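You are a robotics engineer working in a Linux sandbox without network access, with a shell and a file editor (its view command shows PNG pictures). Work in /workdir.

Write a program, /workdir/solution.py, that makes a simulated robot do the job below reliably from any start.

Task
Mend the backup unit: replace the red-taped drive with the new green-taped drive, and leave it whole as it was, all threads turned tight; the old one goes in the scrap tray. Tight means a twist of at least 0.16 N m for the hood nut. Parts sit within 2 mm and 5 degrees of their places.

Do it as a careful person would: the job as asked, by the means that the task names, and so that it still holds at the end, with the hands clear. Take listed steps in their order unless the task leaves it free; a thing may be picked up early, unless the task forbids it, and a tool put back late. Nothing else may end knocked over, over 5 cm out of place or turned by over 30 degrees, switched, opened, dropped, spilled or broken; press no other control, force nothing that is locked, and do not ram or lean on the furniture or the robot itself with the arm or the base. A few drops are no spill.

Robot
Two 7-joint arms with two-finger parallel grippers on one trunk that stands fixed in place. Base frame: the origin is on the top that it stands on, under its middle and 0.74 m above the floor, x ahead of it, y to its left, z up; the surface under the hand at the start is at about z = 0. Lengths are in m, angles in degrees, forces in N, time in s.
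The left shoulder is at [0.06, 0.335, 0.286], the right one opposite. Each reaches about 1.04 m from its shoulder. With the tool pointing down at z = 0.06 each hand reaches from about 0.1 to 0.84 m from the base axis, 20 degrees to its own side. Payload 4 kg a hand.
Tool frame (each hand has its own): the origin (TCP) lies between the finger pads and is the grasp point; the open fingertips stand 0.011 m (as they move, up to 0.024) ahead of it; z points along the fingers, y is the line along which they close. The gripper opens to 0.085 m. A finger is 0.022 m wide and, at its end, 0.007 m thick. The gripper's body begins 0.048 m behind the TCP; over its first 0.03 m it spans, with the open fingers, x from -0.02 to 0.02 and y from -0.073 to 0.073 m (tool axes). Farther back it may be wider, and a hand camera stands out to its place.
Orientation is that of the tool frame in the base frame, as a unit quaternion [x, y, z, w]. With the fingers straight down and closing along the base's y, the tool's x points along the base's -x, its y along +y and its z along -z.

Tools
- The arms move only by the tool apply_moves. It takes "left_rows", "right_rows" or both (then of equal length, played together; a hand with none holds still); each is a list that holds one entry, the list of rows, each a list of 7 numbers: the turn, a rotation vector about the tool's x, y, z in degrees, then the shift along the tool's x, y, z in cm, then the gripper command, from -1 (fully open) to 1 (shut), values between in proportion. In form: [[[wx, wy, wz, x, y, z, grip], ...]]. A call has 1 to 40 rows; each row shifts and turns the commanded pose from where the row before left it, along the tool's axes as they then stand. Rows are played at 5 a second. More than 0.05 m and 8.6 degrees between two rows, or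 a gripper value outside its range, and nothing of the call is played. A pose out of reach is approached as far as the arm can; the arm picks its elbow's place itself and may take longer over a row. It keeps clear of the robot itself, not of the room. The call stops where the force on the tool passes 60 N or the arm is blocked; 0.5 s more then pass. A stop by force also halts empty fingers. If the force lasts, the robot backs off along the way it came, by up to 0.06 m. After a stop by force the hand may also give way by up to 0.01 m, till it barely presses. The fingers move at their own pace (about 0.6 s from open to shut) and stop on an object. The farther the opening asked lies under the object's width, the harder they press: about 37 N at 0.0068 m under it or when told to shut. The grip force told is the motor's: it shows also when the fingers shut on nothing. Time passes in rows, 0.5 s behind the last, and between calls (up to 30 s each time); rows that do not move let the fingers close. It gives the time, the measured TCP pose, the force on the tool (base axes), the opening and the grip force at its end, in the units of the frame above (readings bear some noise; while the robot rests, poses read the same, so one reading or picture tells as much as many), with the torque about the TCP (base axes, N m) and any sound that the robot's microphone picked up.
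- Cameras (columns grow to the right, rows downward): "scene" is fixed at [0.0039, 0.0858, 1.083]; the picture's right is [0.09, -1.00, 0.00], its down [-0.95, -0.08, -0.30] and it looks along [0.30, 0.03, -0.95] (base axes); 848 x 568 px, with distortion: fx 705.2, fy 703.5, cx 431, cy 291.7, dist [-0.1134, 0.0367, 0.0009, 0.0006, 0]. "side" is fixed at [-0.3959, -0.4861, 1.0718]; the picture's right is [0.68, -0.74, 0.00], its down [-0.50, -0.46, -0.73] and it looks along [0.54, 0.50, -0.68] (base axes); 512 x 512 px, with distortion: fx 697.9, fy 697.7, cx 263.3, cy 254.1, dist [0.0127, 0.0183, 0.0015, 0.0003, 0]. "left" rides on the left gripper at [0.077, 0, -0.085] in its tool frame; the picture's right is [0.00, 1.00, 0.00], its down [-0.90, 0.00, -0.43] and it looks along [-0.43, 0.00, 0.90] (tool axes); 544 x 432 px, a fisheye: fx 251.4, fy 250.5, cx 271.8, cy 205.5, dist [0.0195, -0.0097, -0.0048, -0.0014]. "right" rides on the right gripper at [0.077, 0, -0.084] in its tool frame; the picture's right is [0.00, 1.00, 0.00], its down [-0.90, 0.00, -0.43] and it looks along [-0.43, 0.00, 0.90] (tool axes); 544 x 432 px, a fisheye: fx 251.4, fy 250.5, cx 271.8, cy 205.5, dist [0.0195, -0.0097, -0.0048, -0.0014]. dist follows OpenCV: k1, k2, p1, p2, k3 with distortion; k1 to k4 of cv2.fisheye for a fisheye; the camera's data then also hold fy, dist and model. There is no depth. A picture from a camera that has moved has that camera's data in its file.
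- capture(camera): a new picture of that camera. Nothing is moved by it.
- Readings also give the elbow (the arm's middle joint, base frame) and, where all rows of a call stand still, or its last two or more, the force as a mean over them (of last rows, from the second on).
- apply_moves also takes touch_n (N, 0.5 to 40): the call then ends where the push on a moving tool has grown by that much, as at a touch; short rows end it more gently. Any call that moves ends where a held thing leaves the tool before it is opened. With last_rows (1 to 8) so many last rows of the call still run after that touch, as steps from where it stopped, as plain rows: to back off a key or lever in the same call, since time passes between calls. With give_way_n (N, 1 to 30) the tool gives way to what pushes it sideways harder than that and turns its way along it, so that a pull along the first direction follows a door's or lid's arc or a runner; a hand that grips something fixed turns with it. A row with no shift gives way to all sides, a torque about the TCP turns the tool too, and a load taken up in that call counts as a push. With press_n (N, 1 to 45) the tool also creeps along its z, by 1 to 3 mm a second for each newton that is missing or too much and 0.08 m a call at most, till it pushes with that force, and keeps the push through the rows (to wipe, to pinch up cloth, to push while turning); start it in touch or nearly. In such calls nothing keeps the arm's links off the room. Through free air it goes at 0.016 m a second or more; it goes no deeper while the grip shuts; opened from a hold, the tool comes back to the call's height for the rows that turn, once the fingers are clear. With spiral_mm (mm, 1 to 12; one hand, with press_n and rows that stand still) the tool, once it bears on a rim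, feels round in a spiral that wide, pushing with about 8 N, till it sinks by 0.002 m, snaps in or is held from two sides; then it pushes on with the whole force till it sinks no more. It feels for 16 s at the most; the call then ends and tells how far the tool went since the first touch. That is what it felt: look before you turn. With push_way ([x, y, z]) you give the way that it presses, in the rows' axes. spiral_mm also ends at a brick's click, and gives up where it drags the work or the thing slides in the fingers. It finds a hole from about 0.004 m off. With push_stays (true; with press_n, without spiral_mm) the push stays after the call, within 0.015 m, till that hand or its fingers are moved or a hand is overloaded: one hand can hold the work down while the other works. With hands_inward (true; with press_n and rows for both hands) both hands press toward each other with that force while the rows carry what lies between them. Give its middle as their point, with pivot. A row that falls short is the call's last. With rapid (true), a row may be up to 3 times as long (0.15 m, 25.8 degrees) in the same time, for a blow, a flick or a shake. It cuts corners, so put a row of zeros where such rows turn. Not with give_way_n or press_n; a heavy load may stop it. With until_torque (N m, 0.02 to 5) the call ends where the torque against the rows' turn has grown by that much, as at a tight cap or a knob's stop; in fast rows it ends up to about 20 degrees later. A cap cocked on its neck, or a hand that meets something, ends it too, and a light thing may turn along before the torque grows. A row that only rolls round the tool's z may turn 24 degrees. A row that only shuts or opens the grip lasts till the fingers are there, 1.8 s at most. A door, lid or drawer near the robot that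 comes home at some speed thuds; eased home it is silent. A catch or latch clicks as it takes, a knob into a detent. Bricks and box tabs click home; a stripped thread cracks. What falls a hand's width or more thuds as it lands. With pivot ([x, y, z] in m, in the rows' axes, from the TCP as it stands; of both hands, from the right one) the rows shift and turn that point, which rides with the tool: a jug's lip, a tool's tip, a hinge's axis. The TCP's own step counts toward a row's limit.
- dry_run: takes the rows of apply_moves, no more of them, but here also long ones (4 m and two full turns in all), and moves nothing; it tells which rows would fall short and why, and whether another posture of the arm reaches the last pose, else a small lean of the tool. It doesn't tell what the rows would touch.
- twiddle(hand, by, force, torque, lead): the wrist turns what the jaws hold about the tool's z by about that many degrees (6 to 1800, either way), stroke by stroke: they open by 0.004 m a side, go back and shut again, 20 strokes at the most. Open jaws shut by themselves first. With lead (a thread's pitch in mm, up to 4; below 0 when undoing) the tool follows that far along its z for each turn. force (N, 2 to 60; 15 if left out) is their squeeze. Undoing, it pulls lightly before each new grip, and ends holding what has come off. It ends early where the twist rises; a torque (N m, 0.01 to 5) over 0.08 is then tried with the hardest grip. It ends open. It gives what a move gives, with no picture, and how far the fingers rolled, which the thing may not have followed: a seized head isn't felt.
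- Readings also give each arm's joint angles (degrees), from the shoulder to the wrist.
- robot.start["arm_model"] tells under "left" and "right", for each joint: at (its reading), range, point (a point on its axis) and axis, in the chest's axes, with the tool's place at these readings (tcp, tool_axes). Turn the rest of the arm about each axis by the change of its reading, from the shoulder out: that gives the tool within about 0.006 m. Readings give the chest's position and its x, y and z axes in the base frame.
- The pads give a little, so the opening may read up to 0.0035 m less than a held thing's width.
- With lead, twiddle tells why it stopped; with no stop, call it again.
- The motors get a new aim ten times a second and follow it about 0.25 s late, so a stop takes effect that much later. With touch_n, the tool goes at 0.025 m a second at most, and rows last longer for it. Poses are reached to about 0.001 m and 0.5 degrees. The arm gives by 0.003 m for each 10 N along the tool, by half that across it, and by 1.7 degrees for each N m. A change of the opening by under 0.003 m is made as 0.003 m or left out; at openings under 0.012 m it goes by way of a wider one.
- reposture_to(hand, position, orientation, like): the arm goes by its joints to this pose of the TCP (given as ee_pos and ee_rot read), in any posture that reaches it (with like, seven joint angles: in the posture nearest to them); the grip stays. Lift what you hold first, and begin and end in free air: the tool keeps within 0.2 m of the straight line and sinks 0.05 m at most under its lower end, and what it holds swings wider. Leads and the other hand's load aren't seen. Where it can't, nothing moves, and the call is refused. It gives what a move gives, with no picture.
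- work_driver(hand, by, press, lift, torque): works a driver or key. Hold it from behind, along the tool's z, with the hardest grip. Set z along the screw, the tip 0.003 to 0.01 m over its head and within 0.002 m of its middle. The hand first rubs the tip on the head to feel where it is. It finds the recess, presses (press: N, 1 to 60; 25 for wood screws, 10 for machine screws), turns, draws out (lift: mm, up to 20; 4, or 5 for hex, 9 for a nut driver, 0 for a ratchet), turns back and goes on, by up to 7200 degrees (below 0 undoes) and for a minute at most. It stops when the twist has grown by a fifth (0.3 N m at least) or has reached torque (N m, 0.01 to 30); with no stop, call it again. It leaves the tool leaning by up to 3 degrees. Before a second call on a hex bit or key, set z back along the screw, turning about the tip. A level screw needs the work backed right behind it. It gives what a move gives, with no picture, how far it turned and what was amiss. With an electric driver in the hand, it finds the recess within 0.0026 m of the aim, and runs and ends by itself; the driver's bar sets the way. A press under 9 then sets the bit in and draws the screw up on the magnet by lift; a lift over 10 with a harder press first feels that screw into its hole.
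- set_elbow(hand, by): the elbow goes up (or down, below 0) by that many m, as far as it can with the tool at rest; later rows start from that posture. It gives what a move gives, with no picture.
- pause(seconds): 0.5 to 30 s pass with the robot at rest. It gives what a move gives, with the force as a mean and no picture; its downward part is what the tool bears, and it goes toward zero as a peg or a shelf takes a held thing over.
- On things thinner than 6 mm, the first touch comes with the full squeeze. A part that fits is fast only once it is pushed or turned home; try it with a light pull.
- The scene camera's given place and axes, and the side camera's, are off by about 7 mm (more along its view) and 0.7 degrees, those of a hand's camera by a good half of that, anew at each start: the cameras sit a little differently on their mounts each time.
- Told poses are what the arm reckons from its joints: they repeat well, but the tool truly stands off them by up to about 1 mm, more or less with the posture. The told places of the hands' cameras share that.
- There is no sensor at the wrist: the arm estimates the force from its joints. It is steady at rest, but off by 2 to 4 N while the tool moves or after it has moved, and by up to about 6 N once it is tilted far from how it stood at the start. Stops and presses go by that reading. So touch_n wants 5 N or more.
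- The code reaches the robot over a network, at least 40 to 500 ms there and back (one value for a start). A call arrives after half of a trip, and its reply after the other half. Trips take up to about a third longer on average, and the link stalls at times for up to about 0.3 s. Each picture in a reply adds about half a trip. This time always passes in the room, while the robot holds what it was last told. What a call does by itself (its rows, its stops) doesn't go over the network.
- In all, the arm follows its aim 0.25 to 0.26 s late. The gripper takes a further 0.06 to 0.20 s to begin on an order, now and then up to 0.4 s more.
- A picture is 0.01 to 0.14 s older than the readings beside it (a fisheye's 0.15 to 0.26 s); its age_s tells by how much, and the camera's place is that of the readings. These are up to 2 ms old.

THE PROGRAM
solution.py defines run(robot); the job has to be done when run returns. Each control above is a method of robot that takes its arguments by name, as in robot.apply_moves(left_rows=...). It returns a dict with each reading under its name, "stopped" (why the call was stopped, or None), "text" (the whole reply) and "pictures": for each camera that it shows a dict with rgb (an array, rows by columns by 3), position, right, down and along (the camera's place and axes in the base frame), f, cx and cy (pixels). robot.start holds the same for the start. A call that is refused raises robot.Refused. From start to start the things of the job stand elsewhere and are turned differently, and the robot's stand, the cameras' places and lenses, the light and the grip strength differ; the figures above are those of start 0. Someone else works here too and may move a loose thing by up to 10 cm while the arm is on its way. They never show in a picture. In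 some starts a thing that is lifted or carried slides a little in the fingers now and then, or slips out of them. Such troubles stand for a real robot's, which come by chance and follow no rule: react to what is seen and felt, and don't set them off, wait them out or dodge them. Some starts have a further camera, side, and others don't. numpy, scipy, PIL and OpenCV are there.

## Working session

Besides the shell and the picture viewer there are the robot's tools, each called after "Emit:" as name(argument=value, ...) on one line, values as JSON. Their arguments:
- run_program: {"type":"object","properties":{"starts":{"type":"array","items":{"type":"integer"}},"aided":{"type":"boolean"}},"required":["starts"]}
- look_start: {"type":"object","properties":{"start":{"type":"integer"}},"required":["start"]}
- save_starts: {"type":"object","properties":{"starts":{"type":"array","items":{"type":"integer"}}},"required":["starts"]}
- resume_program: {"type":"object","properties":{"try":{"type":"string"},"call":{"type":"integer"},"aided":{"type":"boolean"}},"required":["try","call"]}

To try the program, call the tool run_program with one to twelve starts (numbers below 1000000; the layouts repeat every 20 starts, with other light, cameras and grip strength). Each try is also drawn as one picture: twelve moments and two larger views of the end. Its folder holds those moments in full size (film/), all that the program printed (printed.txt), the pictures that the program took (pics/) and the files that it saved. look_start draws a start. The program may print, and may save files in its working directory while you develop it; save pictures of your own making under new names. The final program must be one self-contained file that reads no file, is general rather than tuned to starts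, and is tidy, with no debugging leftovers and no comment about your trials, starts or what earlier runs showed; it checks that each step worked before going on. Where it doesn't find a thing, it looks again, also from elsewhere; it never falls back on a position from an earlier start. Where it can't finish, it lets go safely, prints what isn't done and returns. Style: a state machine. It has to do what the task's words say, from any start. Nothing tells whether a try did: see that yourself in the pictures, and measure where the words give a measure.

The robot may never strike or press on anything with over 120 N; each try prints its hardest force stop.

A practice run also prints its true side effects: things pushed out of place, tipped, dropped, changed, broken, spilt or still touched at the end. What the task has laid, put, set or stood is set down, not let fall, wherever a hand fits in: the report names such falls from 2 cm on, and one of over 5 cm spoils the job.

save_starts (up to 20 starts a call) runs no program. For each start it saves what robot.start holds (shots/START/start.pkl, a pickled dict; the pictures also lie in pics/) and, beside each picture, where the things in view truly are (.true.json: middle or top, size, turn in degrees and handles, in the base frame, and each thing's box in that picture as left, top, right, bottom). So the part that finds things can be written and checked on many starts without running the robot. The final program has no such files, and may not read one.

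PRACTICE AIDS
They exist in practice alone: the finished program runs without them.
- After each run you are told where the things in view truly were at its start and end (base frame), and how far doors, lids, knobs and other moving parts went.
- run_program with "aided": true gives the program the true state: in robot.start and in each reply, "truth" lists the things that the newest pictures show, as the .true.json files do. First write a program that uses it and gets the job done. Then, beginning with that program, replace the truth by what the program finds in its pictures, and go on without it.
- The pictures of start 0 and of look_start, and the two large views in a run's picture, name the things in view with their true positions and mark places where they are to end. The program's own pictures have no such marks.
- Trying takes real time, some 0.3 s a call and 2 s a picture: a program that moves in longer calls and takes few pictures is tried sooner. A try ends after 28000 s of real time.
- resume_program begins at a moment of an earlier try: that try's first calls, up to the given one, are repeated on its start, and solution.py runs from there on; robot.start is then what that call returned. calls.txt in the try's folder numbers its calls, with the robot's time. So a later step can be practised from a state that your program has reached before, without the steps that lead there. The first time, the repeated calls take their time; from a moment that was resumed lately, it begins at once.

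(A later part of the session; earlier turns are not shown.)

View /workdir/m0.png

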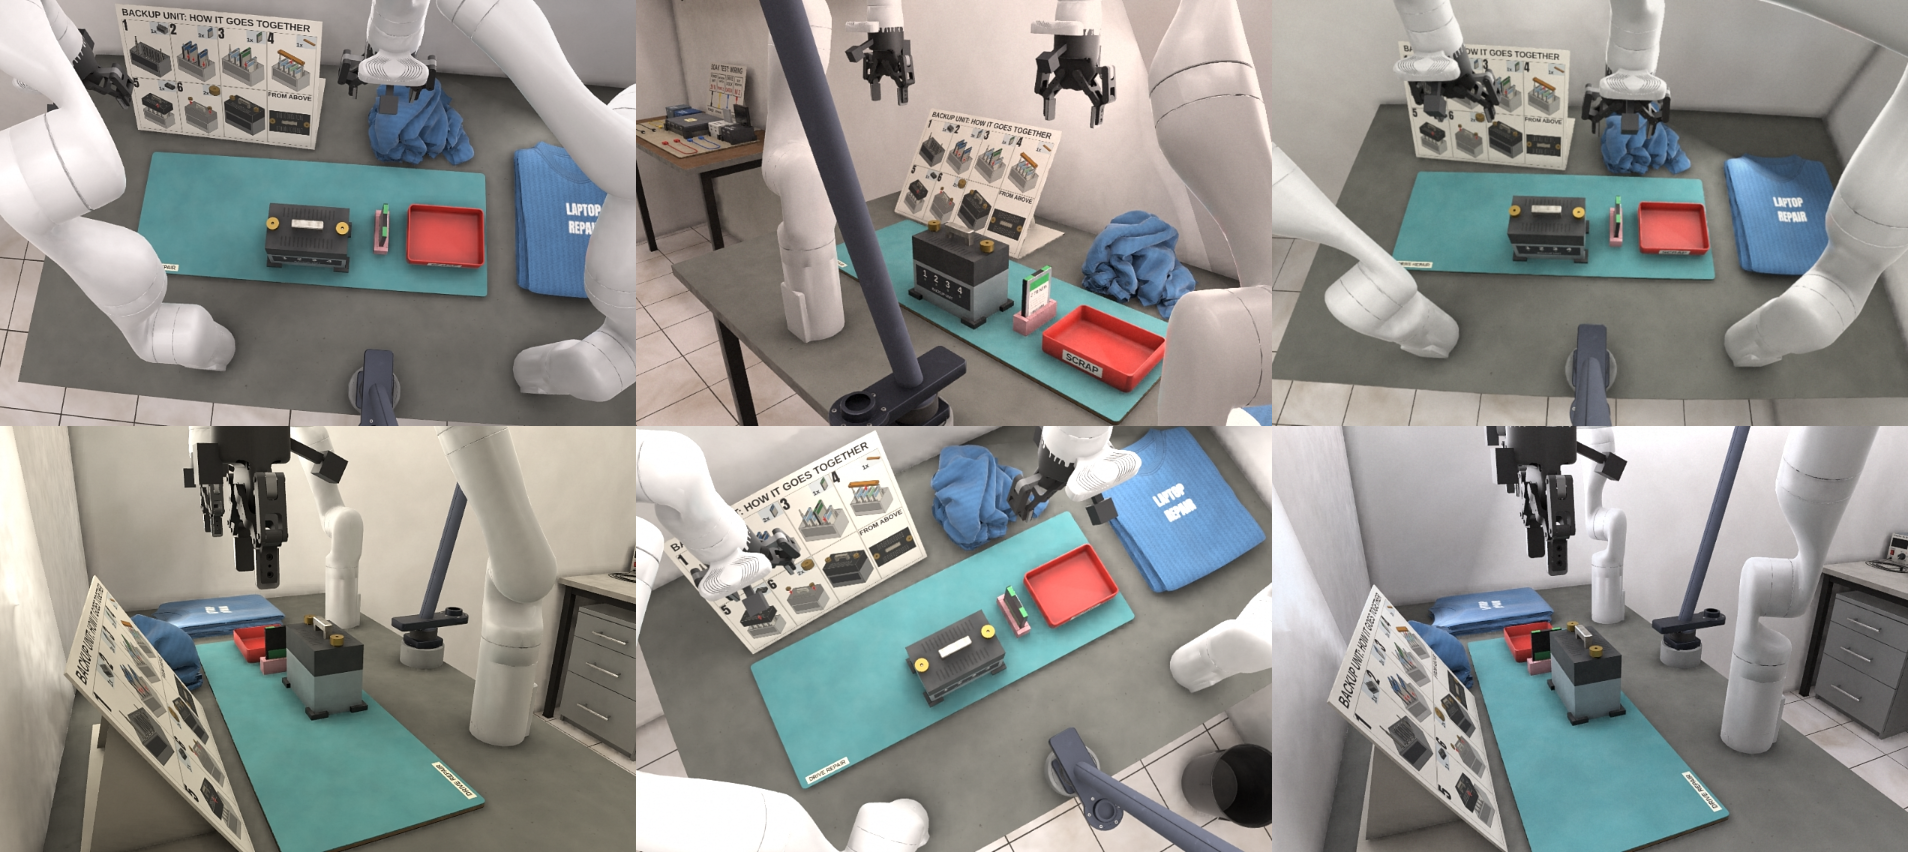

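View /workdir/m6.png

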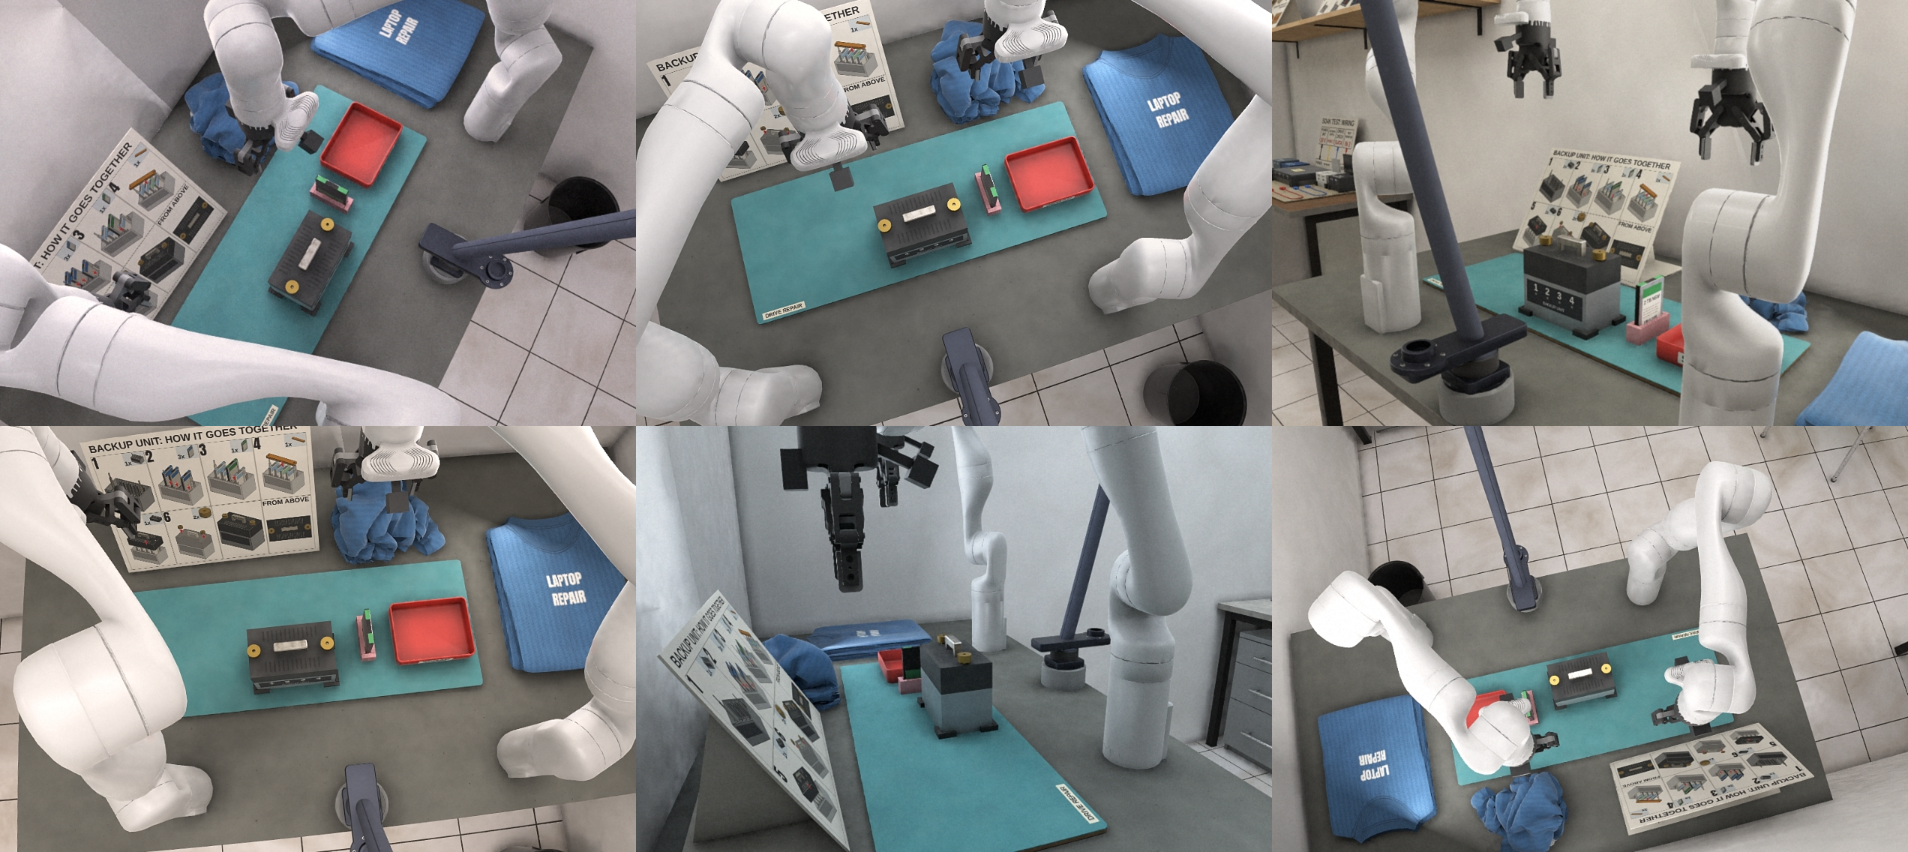

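View /workdir/m12.png

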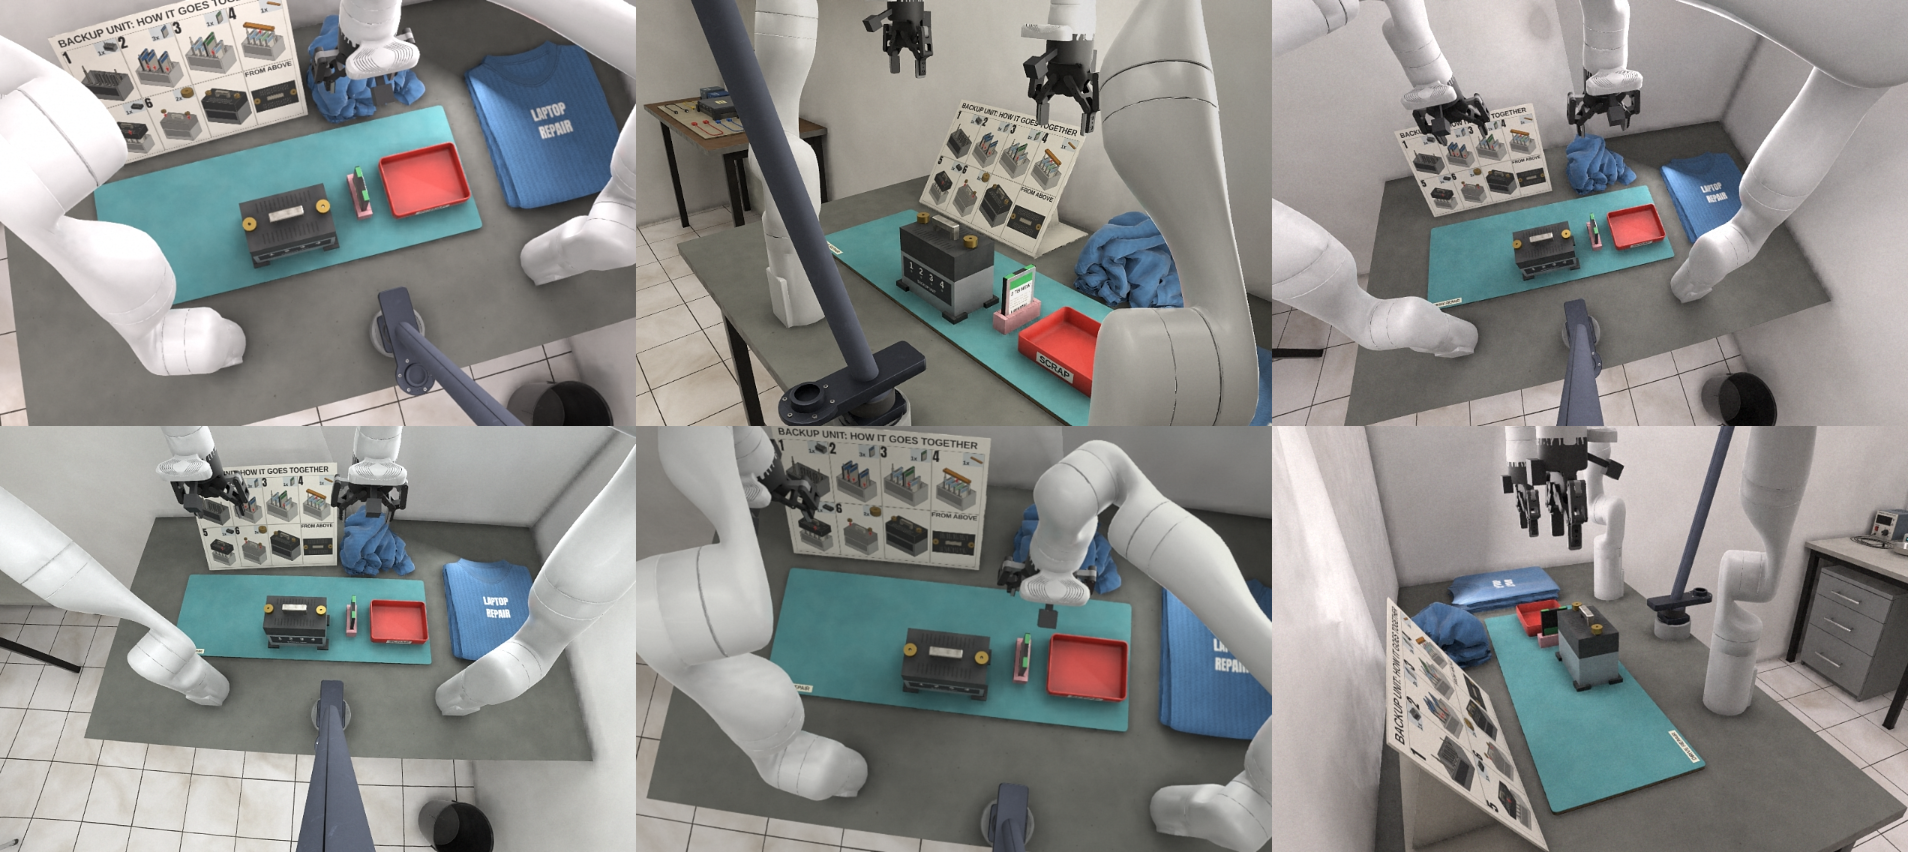

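```bash
cd /workdir; python3 -c "
import cv2,numpy as np,pickle
s=pickle.load(open(f'shots/0/start.pkl','rb'))
im=s['pictures']['scene']['rgb'][:,:,::-1]
cv2.imwrite('a.png',cv2.resize(im[0:210,140:440],None,fx=5,fy=5,interpolation=cv2.INTER_CUBIC))
s=pickle.load(open(f'shots/1/start.pkl','rb'))
im=s['pictures']['scene']['rgb'][:,:,::-1]
cv2.imwrite('b.png',cv2.resize(im[270:540,340:740],None,fx=4,fy=4,interpolation=cv2.INTER_CUBIC))
"
```

```text
(no output)
```

View /workdir/a.png

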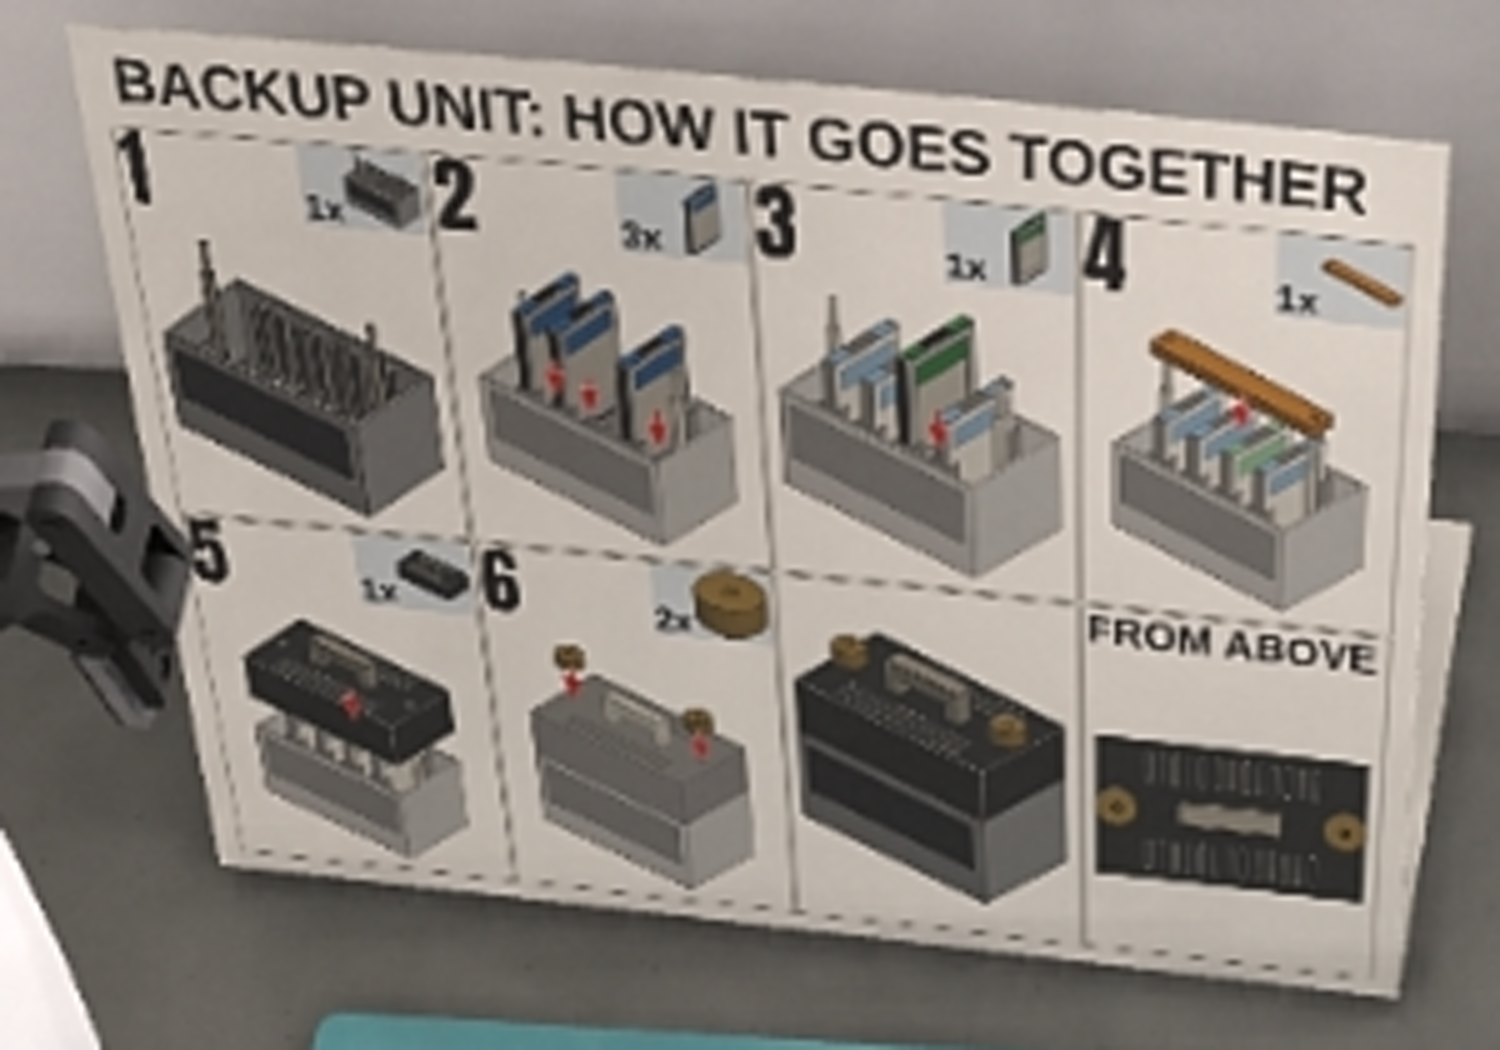

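View /workdir/b.png

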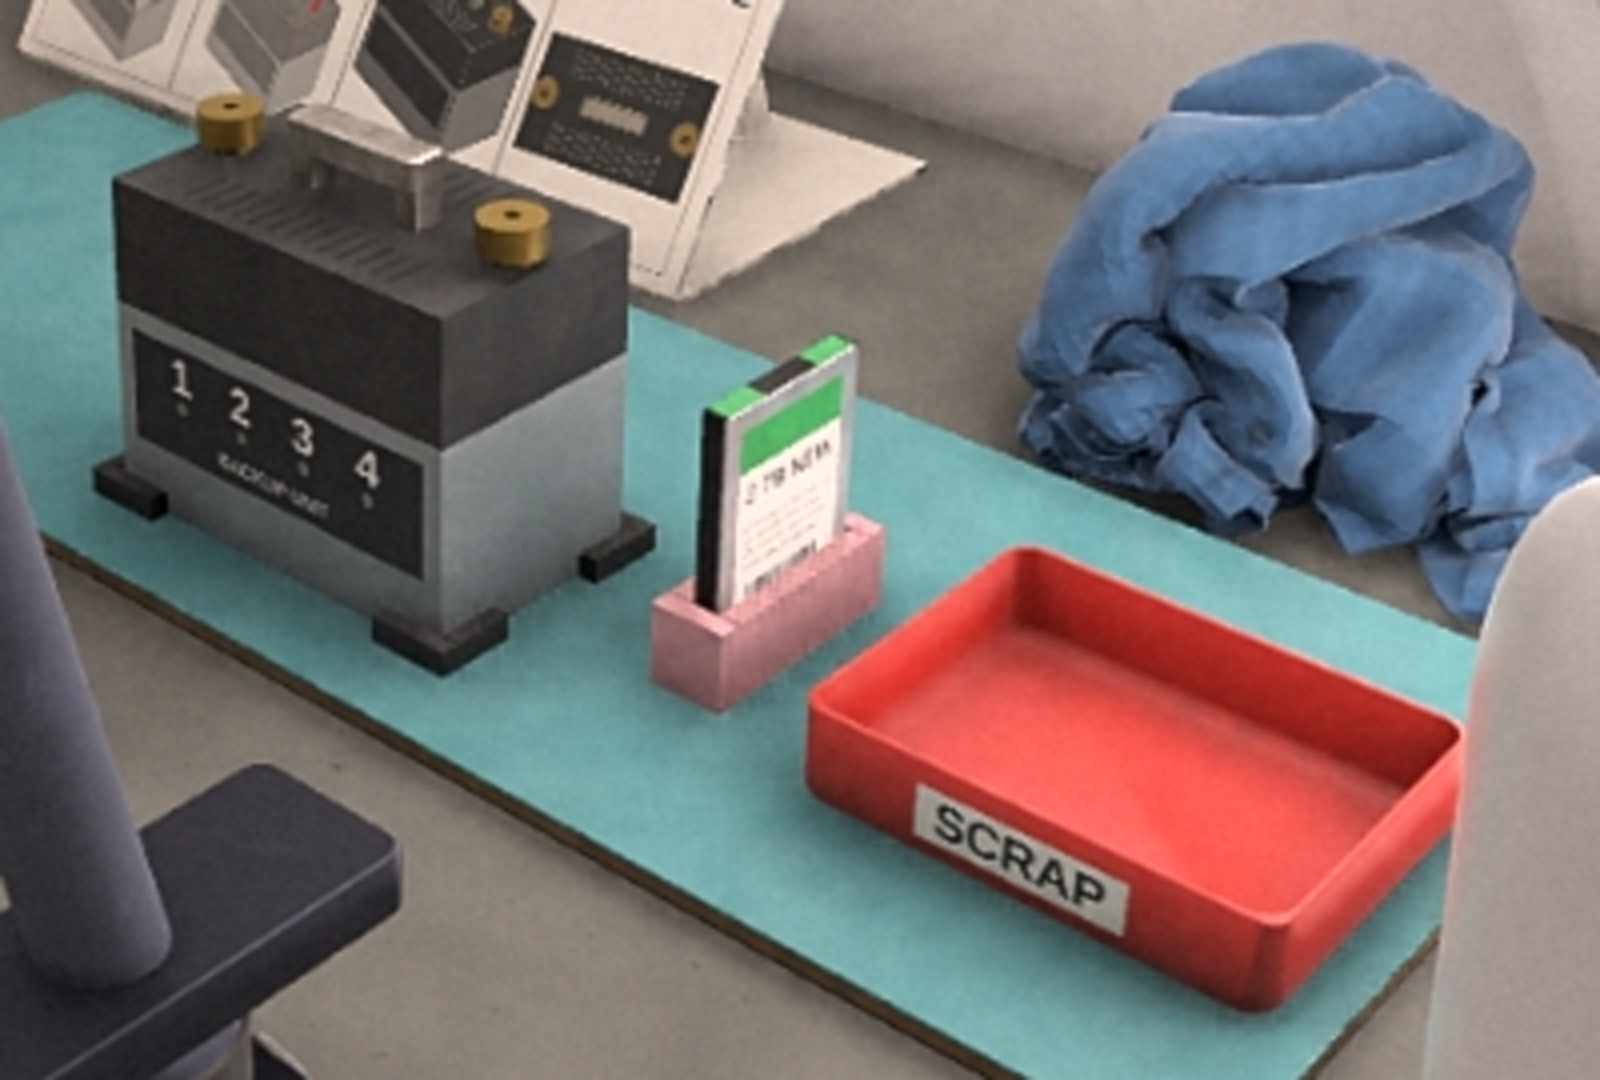

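```bash
cd /workdir; cat > cam.py <<'E'
import numpy as np, cv2
def project(c,P):
    P=np.atleast_2d(np.asarray(P,float))
    R=np.array([c['right'],c['down'],c['along']],float)
    q=(P-np.asarray(c['position']))@R.T
    d=np.asarray(c.get('dist',[0]*5),float)
    x=q[:,0]/q[:,2];y=q[:,1]/q[:,2]
    if c.get('model')=='fisheye':
        r=np.hypot(q[:,0],q[:,1])+1e-12
        th=np.arctan2(r,q[:,2])
        td=th*(1+d[0]*th**2+d[1]*th**4+d[2]*th**6+d[3]*th**8)
        x=q[:,0]/r*td;y=q[:,1]/r*td
    else:
        r2=x*x+y*y
        k=1+d[0]*r2+d[1]*r2**2+d[4]*r2**3
        x,y=x*k+2*d[2]*x*y+d[3]*(r2+2*x*x),y*k+d[2]*(r2+2*y*y)+2*d[3]*x*y
    return np.c_[c['f']*x+c['cx'],c.get('fy',c['f'])*y+c['cy']]
E
python3 -c "
import cv2,numpy as np,pickle,json
from cam import *
L=[]
for i in range(20):
    s=pickle.load(open(f'shots/{i}/start.pkl','rb'))
    best=None
    for c in ['scene','side']:
        for t in json.load(open(f'shots/{i}/pics/000_{c}.true.json'))['things']:
            if t['name']=='drive leaflet':
                b=t['box']; w=b[2]-b[0]
                if best is None or w>best[0]: best=(w,c,b)
    w,c,b=best
    im=s['pictures'][c]['rgb'][max(b[1],0):b[3],max(b[0],0):b[2],::-1]
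    L.append(cv2.resize(im,(380,280),interpolation=cv2.INTER_CUBIC))
cv2.imwrite('a.png',np.vstack([np.hstack(L[j:j+5]) for j in range(0,20,5)]))
"
```

```text
(no output)
```

View /workdir/a.png

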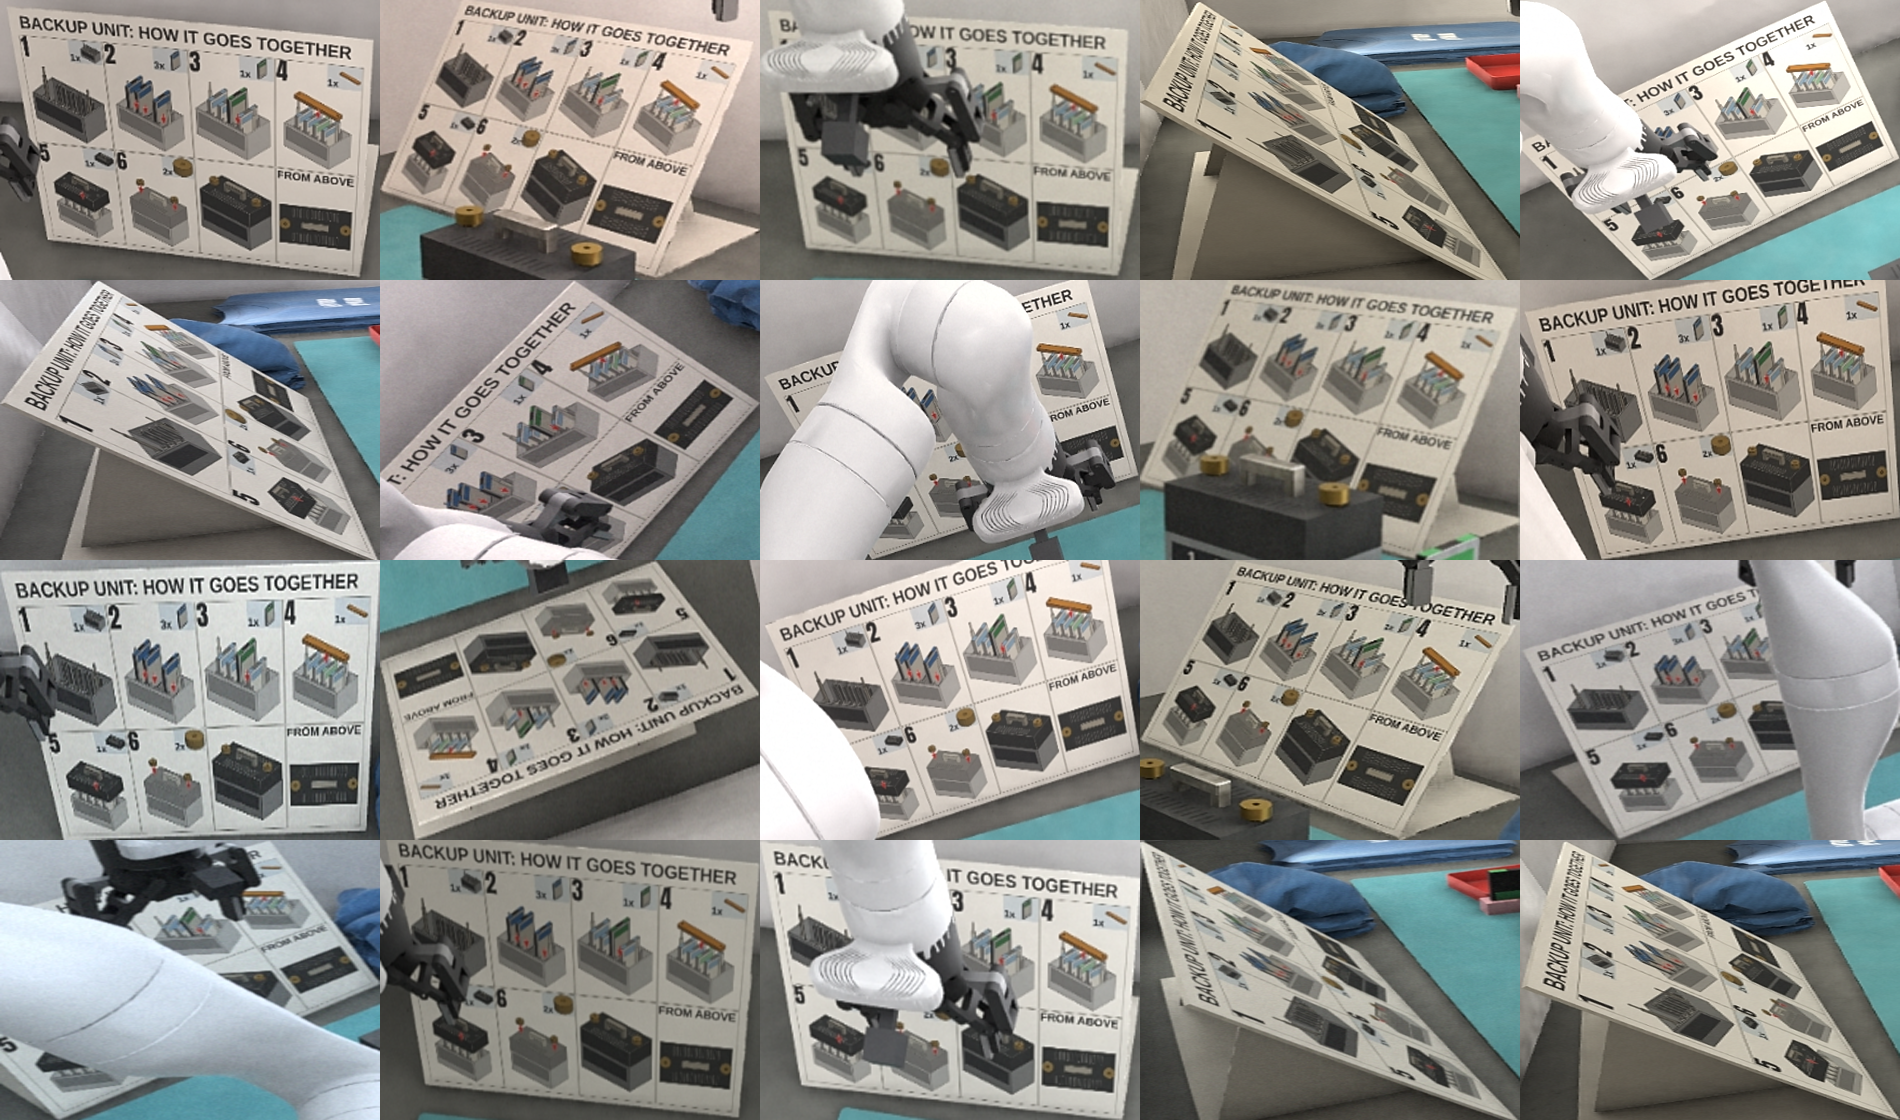

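```bash
cd /workdir; mkdir -p dev; cat > dev/base.py <<'E'
import numpy as np, cv2, pickle, math
from scipy.spatial.transform import Rotation as Rot

def down(yaw=0.0, tilt=0.0):
    """Tool pointing down, turned by yaw about base z, then tilted about its own y."""
    return Rot.from_euler('z', yaw, degrees=True) * Rot.from_quat([0, 1, 0, 0]) * Rot.from_euler('y', tilt, degrees=True)

def gcmd(w):
    return float(np.clip(1 - 2 * w / 0.085, -1, 1))

class H:
    def __init__(s, robot, name, grip=-1.0):
        s.r = robot; s.n = name; s.g = grip
        s.take(robot.start); s.sync()
    def take(s, o):
        s.o = o
        s.p = np.array(o[s.n + '_ee_pos']); s.R = Rot.from_quat(o[s.n + '_ee_rot'])
        s.w = o[s.n + '_grip_width']; s.F = np.array(o[s.n + '_ft_force']); s.T = np.array(o[s.n + '_ft_torque'])
        return o
    def sync(s):
        s.cp = s.p.copy(); s.cR = s.R
    def rows(s, p, R, step=0.04, ang=8.0):
        d = p - s.cp; rv = (s.cR.inv() * R).as_rotvec(degrees=True)
        n = max(1, int(math.ceil(max(np.linalg.norm(d) / step, np.linalg.norm(rv) / ang))))
        out = []; Rc = s.cR
        for i in range(n):
            out.append([*map(float, rv / n), *map(float, Rc.inv().apply(d / n) * 100), s.g])
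            Rc = Rc * Rot.from_rotvec(rv / n, degrees=True)
        return out
    def play(s, rows, **k):
        return s.take(s.r.apply_moves(**{s.n + '_rows': [rows]}, **k))
    def go(s, p=None, R=None, step=0.04, ang=8.0, still=0, tag='', **k):
        p = s.cp if p is None else np.array(p, float); R = s.cR if R is None else R
        rows = s.rows(p, R, step, ang) + [[0, 0, 0, 0, 0, 0, s.g]] * still
        for i in range(0, len(rows), 40):
            o = s.play(rows[i:i + 40], **k)
            if o['stopped']: break
        s.cp = p; s.cR = R
        s.log('go ' + tag)
        if o['stopped'] or k: s.sync()
        return o
    def grip(s, w, tag=''):
        s.g = gcmd(w)
        o = s.play([[0, 0, 0, 0, 0, 0, s.g]]); s.log('grip ' + tag); return o
    def log(s, tag):
        o = s.o
        extra = [l for l in o['text'].split('\n') if not l.startswith(('left_', 'right_', 'chest', 't:'))]
        print(f"{o['t']:.1f} {s.n} {tag} p={np.round(s.p*1000,1)} err={np.round((s.p-s.cp)*1000,1)} aerr={np.round((s.R*s.cR.inv()).as_rotvec(degrees=True),2)} w={s.w*1000:.1f} gf={o[s.n+'_grip_force']} F={s.F} T={s.T} J={o[s.n+'_joint angles']} stop={o['stopped']} pics={list(o.get('pictures',{}))} {extra}")
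    def cap(s, name, cam=None):
        o = s.r.capture(camera=cam or s.n)
        pickle.dump(dict(o), open(name + '.pkl', 'wb'))
        return o

def truth(o, name):
    return [t for t in o.get('truth', []) if t['name'] == name]
E
cat > dev/e1.py <<'E'
def run(robot):
    L = H(robot, 'left'); Rr = H(robot, 'right')
    print(robot.start['truth'])
    c = np.array(truth(robot.start, 'black hood')[0]['centre'])
    Rr.go([0.40, -0.30, 0.36], down(0))
    print(Rr.o['text']); print(Rr.o.keys())
    L.go([c[0], c[1], 0.30], down(0))
    o = L.cap('a0'); print(o['text']); print(o.keys())
    L.go([c[0], c[1], 0.21], down(0)); L.cap('a1')
    L.go([c[0], c[1]+0.066, 0.19], down(-90)); L.cap('a2')
    L.go([c[0], c[1]+0.066, 0.19], down(0)); L.cap('a3')
    L.go([c[0], c[1]+0.066, 0.19], down(90)); L.cap('a4')
    L.grip(0.04)
    L.go([c[0], c[1]+0.066, 0.19], down(0))
    L.go([c[0], c[1]+0.066, 0.158], down(0), step=0.01, touch_n=6); L.cap('a5')
    L.grip(0.02); L.cap('a6')
    for i in range(2):
        o = L.take(robot.twiddle(hand='left', by=-720, force=30, lead=-1.0, torque=0.5)); L.log('tw'); print(o['text'])
        L.cap('a7_%d' % i)
E
cat > mk.sh <<'E'
#!/bin/bash
cat dev/base.py "$@" > solution.py
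E
chmod +x mk.sh; ./mk.sh dev/e1.py
```

```text
(no output)
```

Emit:
run_program(starts=[0], aided=true)

```text
start 0: the program ran to its end; ended at 168 s after 21 calls; force stops 0; side effects: none; picture: runs/002_start0/film.png
truly, at the start (base frame, m): black hood middle [0.29, 0.15, 0.123], turned -90.0 degrees; green-taped drive middle [0.325, 0.0, 0.058], turned -90.0 degrees; hood nut middle [0.29, 0.216, 0.141], turned -90.0 degrees; hood nut middle [0.29, 0.084, 0.141], turned -90.0 degrees; scrap top [0.325, -0.135, 0.012], turned -90.0 degrees; rumpled work t-shirt middle [0.592, -0.057, 0.044], its own corners (two of the hem, then the upper outer ends) [[0.498, -0.065, 0.003], [0.602, -0.039, 0.002], [0.511, -0.186, 0.012], [0.523, 0.002, 0.001]], the middle of its top edge [0.702, -0.089, 0.005], 12% lying open; drive leaflet middle [0.624, 0.362, 0.133], turned -93.0 degrees; backup unit case middle [0.29, 0.15, 0.077], turned -90.0 degrees; teal work board middle [0.345, 0.15, 0.019], turned -90.0 degrees; scrap tray middle [0.325, -0.135, 0.026], turned -90.0 degrees
truly, at the end (base frame, m): black hood middle [0.29, 0.15, 0.123], turned -90.0 degrees; green-taped drive middle [0.325, 0.0, 0.058], turned -90.0 degrees; hood nut middle [0.289, 0.216, 0.144], turned -86.0 degrees; hood nut middle [0.29, 0.084, 0.141], turned -90.0 degrees; scrap top [0.325, -0.135, 0.012], turned -90.0 degrees; backup unit case middle [0.29, 0.15, 0.077], turned -90.0 degrees; teal work board middle [0.345, 0.15, 0.019], turned -90.0 degrees; folded work t-shirt middle [0.394, -0.439, 0.029], turned -89.0 degrees; drive leaflet middle [0.624, 0.362, 0.133], turned -93.0 degrees; folded work t-shirt middle [0.411, -0.434, 0.009], turned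 -91.0 degrees; scrap tray middle [0.325, -0.135, 0.026], turned -90.0 degrees; rumpled work t-shirt middle [0.592, -0.057, 0.044], its own corners (two of the hem, then the upper outer ends) [[0.498, -0.065, 0.003], [0.602, -0.039, 0.002], [0.511, -0.186, 0.012], [0.523, 0.002, 0.001]], the middle of its top edge [0.702, -0.089, 0.005], 12% lying open
, 133.5, -50.6, 87.3, -106.4] stop=None pics=[] ["left joints allow a turn about the tool's z of: [350.0, -90.0]"]
28.4 left grip  p=[289.6 216.1 158. ] err=[-0.2 -0.5 -0.1] aerr=[-0.13 -0.09  0.  ] w=21.2 gf=4.8 F=[-0.4 -1.7  0.3] T=[-0.1  -0.02 -0.08] J=[85.2, 60.5, 117.3, 133.6, -50.7, 87.3, -106.4] stop=None pics=[] ["left joints allow a turn about the tool's z of: [350.0, -90.0]"]
96.7 left tw p=[288.3 216.7 159.3] err=[-1.5  0.1  1.2] aerr=[-0.19 -1.13 -0.22] w=31.6 gf=0.0 F=[0.1 0.3 0.9] T=[-0.21  0.07  0.03] J=[88.7, 54.9, 114.9, 134.5, -49.6, 80.7, -110.4] stop=None pics=[] ['fingers rolled: -720.0', 'strokes: 5']
t: 96.7
left_ee_pos: [0.2883, 0.2167, 0.1593]
left_ee_rot: [0.166, 0.986, -0.001, 0.008]
left_ft_force: [0.1, 0.3, 0.9]
left_mean force: [0.03, 0.24, 0.73]
left_ft_torque: [-0.21, 0.07, 0.03]
left_grip_width: 0.0316
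left_grip_force: 0.0
left_joint angles: [88.7, 54.9, 114.9, 134.5, -49.6, 80.7, -110.4]
left_elbow: [0.082, -0.0171, 0.523]
right_ee_pos: [0.4008, -0.2996, 0.3601]
right_ee_rot: [0.0, 1.0, 0.001, 0.0]
right_ft_force: [0.3, 0.5, 1.6]
right_mean force: [0.35, 0.5, 1.58]
right_ft_torque: [-0.13, 0.14, 0.11]
right_grip_width: 0.0852
right_grip_force: 0.0
right_joint angles: [-6.2, 4.5, -12.0, 92.2, 0.9, 83.4, 174.1]
right_elbow: [0.0909, -0.3388, 0.7048]
chest position: [0.0001, 0.0001, 0.2859]
chest axes: [[1.0, 0.0, 0.0], [0.0, 1.0, 0.0], [0.0, 0.0, 1.0]]
fingers rolled: -720.0
strokes: 5
167.1 left tw p=[288.3 216.3 160.7] err=[-1.5 -0.3  2.6] aerr=[ 0.26 -1.21  0.25] w=31.6 gf=0.0 F=[ 0.1 -1.   0.3] T=[ 0.16  0.02 -0.09] J=[89.7, 54.1, 114.4, 134.2, -49.0, 79.5, -112.4] stop=None pics=[] ['fingers rolled: -720.0', 'strokes: 5']
t: 167.1
left_ee_pos: [0.2883, 0.2163, 0.1607]
left_ee_rot: [0.162, 0.987, 0.003, 0.008]
left_ft_force: [0.1, -1.0, 0.3]
left_mean force: [0.19, -1.06, 0.38]
left_ft_torque: [0.16, 0.02, -0.09]
left_grip_width: 0.0316
left_grip_force: 0.0
left_joint angles: [89.7, 54.1, 114.4, 134.2, -49.0, 79.5, -112.4]
left_elbow: [0.076, -0.0139, 0.5279]
right_ee_pos: [0.4008, -0.2996, 0.3601]
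right_ee_rot: [0.0, 1.0, 0.001, 0.0]
right_ft_force: [0.4, 0.3, 1.5]
right_mean force: [0.42, 0.33, 1.46]
right_ft_torque: [-0.1, 0.14, 0.14]
right_grip_width: 0.0852
right_grip_force: 0.1
right_joint angles: [-6.2, 4.5, -12.0, 92.2, 0.9, 83.4, 174.1]
right_elbow: [0.0909, -0.3388, 0.7048]
chest position: [0.0001, 0.0001, 0.2859]
chest axes: [[1.0, 0.0, 0.0], [0.0, 1.0, 0.0], [0.0, 0.0, 1.0]]
fingers rolled: -720.0
strokes: 5
```

```bash
cd /workdir; ls -R runs/002_start0 | head -50; head -c 7000 runs/002_start0/printed.txt | tail -c +2200; cat runs/002_start0/calls.txt | cut -c1-200
```

```text
runs/002_start0:
a0.pkl
a1.pkl
a2.pkl
a3.pkl
a4.pkl
a5.pkl
a6.pkl
a7_0.pkl
a7_1.pkl
calls.txt
film
film.png
pics
printed.txt
solution.py

runs/002_start0/film:
00_0s.png
01_8s.png
02_8s.png
03_13s.png
04_20s.png
05_20s.png
06_27s.png
07_27s.png
08_97s.png
09_167s.png
10_167s.png
11_168s.png

runs/002_start0/pics:
000_left.json
000_left.png
000_right.json
000_right.png
000_scene.json
000_scene.png
000_side.json
000_side.png
004_left.json
004_left.png
006_left.json
006_left.png
009_left.json
009_left.png
011_left.json
011_left.png
014_left.json
014_left.png
0, 1.0, 0.001, 0.0]
right_ft_force: [0.6, 0.4, 1.6]
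right_ft_torque: [-0.12, 0.21, 0.13]
right_grip_width: 0.0852
right_grip_force: 0.0
right_joint angles: [-6.2, 4.5, -12.0, 92.2, 0.9, 83.4, 174.1]
right_elbow: [0.091, -0.3391, 0.7052]
right joints allow a turn about the tool's z of: [350.0, 0.0]
chest position: [0.0001, 0.0001, 0.2859]
chest axes: [[1.0, 0.0, 0.0], [0.0, 1.0, 0.0], [0.0, 0.0, 1.0]]
dict_keys(['stopped', 'text', 't', 'left_ee_pos', 'left_ee_rot', 'left_ft_force', 'left_ft_torque', 'left_grip_width', 'left_grip_force', 'left_joint angles', 'left_elbow', 'right_ee_pos', 'right_ee_rot', 'right_ft_force', 'right_ft_torque', 'right_grip_width', 'right_grip_force', 'right_joint angles', 'right_elbow', "right joints allow a turn about the tool's z of", 'chest position', 'chest axes', 'truth', 'pictures'])
8.1 left go  p=[289.4 149.6 300.8] err=[-0.6 -0.4  0.8] aerr=[0.23 0.11 0.  ] w=85.2 gf=0.0 F=[-0.7  0.6 -0.1] T=[-0.13 -0.1  -0.09] J=[102.2, 48.2, 124.3, 110.2, -38.4, 99.4, -154.0] stop=None pics=[] ["left joints allow a turn about the tool's z of: [360.0, -40.0]"]
taken
dict_keys(['stopped', 'text', 'taken', 'truth', 'pictures'])
9.8 left go  p=[290.8 149.7 209.7] err=[ 0.8 -0.3 -0.3] aerr=[0.11 0.23 0.11] w=85.2 gf=0.0 F=[0.5 0.7 0.9] T=[-0.09  0.04 -0.01] J=[98.7, 54.1, 116.0, 122.2, -46.6, 89.5, -148.3] stop=None pics=[] ["left joints allow a turn about the tool's z of: [360.0, -50.0]"]
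13.3 left go  p=[290.6 215.1 190.1] err=[ 0.6 -0.9  0.1] aerr=[-0.32 -0.   -0.16] w=85.2 gf=0.0 F=[-0.8 -0.1  0.6] T=[-0.06 -0.21 -0.03] J=[103.3, 24.2, 101.6, 130.1, -28.5, 58.5, -74.5] stop=None pics=[] ["left joints allow a turn about the tool's z of: [280.0, -160.0]"]
16.8 left go  p=[290.5 215.6 189.8] err=[ 0.5 -0.4 -0.2] aerr=[0.11 0.   0.  ] w=85.2 gf=0.1 F=[-0.3  1.6  1. ] T=[-0.18  0.01 -0.2 ] J=[91.8, 50.2, 116.4, 129.9, -44.1, 81.4, -135.8] stop=None pics=[] ["left joints allow a turn about the tool's z of: [360.0, -70.0]"]
19.9 left go  p=[289.4 217.  189.7] err=[-0.6  1.  -0.3] aerr=[  0.08  -0.24 -18.96] w=85.2 gf=0.0 F=[ 0.7  1.1 -0.1] T=[-0.23  0.08  0.  ] J=[70.3, 79.5, 140.0, 129.9, -45.6, 117.4, -175.3] stop=None pics=[] ['left hand out of reach, approached as far as the arm can: row 10 (row 10: joint 6, 7 at its end (1 is at the shoulder); short by 0.001 m and 4.0 degrees)', "left joints allow a turn about the tool's z of: [360.0, 0.0]"]
21.6 left grip  p=[289.4 216.8 189.8] err=[-0.6  0.8 -0.2] aerr=[ -0.16  -0.16 -18.96] w=39.6 gf=0.0 F=[ 0.9  1.1 -0.3] T=[-0.25  0.08 -0.01] J=[70.3, 79.4, 139.9, 129.9, -45.6, 117.4, -175.2] stop=None pics=[] ["left joints allow a turn about the tool's z of: [360.0, 0.0]"]
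24.7 left go  p=[290.2 216.6 189.6] err=[ 0.2  0.6 -0.4] aerr=[ -0.23   0.12 -19.11] w=39.6 gf=0.1 F=[-0.2  0.8 -0.4] T=[-0.13  0.04  0.02] J=[86.8, 58.1, 121.4, 129.9, -46.3, 90.2, -108.7] stop=None pics=[] ["left joints allow a turn about the tool's z of: [350.0, -90.0]"]
26.7 left go  p=[289.8 216.6 158.1] err=[-0.2  0.6  0.1] aerr=[ -0.12   0.23 -18.89] w=39.6 gf=0.1 F=[0.1 0.3 0.5] T=[-0.07 -0.01  0.02] J=[85.2, 60.5, 117.3, 133.5, -50.6, 87.3, -106.4] stop=None pics=[] ["left joints allow a turn about the tool's z of: [350.0, -90.0]"]
28.4 left grip  p=[289.6 216.1 158. ] err=[-0.2 -0.5 -0.1] aerr=[-0.13 -0.09  0.  ] w=21.2 gf=4.8 F=[-0.4 -1.7  0.3] T=[-0.1  -0.02 -0.08] J=[85.2, 60.5, 117.3, 133.6, -50.7, 87.3, -106.4] stop=None pics=[] ["left joints allow a turn about the tool's z of: [350.0, -90.0]"]
96.7 left tw p=[288.3 216.7 159.3] err=[-1.5  0.1  1.2] aerr=[-0.19 -1.13 -0.22] w=31.6 gf=0.0 F=[0.1 0.3 0.9] T=[-0.21  0.07  0.03] J=[88.7, 54.9, 114.9, 134.5, -49.6, 80.7, -110.4] stop=None pics=[] ['fingers rolled: -720.0', 'strokes: 5']
t: 96.7
left_ee_pos: [0.2883, 0.2167, 0.1593]
left_ee_rot: [0.166, 0.986, -0.001, 0.008]
left_ft_force: [0.1, 0.3, 0.9]
left_mean force: [0.03, 0.24, 0.73]
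left_ft_torque: [-0.21, 0.07, 0.03]
left_grip_width: 0.0316
left_grip_force: 0.0
left_joint angles: [88.7, 54.9, 114.9, 134.5, -49.6, 80.7, -110.4]
left_elbow: [0.082, -0.0171, 0.523]
right_ee_pos: [0.4008, -0.2996, 0.3601]
right_ee_rot: [0.0, 1.0, 0.001, 0.0]
right_ft_force: [0.3, 0.5, 1.6]
right_mean force: [0.35, 0.5, 1.58]
right_ft_torque: [-0.13, 0.14, 0.11]
right_grip_width: 0.0852
right_grip_force: 0.0
right_joint angles: [-6.2, 4.5, -12.0, 92.2, 0.9, 83.4, 174.1]
right_elbow: [0.0909, -0.3388, 0.7048]
chest position: [0.0001, 0.0001, 0.2859]
chest axes: [[1.0, 0.0, 0.0], [0.0, 1.0, 0.0], [0.0, 0.0, 1.0]]
fingers rolled: -720.0
strokes: 5
167.1 left tw p=[288.3 216.3 160.7] err=[-1.5 -0.3  2.6] aerr=[ 0.26 -1.21  0.25] w=31.6 gf=0.0 F=[ 0.1 -1.   0.3] T=[ 0.16  0.02 -0.09] J=[89.7, 54.1, 114.4, 134.2, -49.0, 79.5, -112.4] stop=None pics=[] ['fingers rolled: -720.0', 'strokes: 5']
t: 11 3.2 s apply_moves
2 8.1 s apply_moves
3 8.3 s capture
4 9.8 s apply_moves
5 10.0 s capture
6 13.3 s apply_moves
7 13.5 s capture
8 16.8 s apply_moves
9 17.0 s capture
10 19.9 s apply_moves
11 20.1 s capture
12 21.6 s apply_moves
13 24.7 s apply_moves
14 26.7 s apply_moves
15 26.9 s capture
16 28.4 s apply_moves
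17 28.6 s capture
18 96.7 s twiddle
19 96.9 s capture
20 167.1 s twiddle
21 167.3 s capture
```

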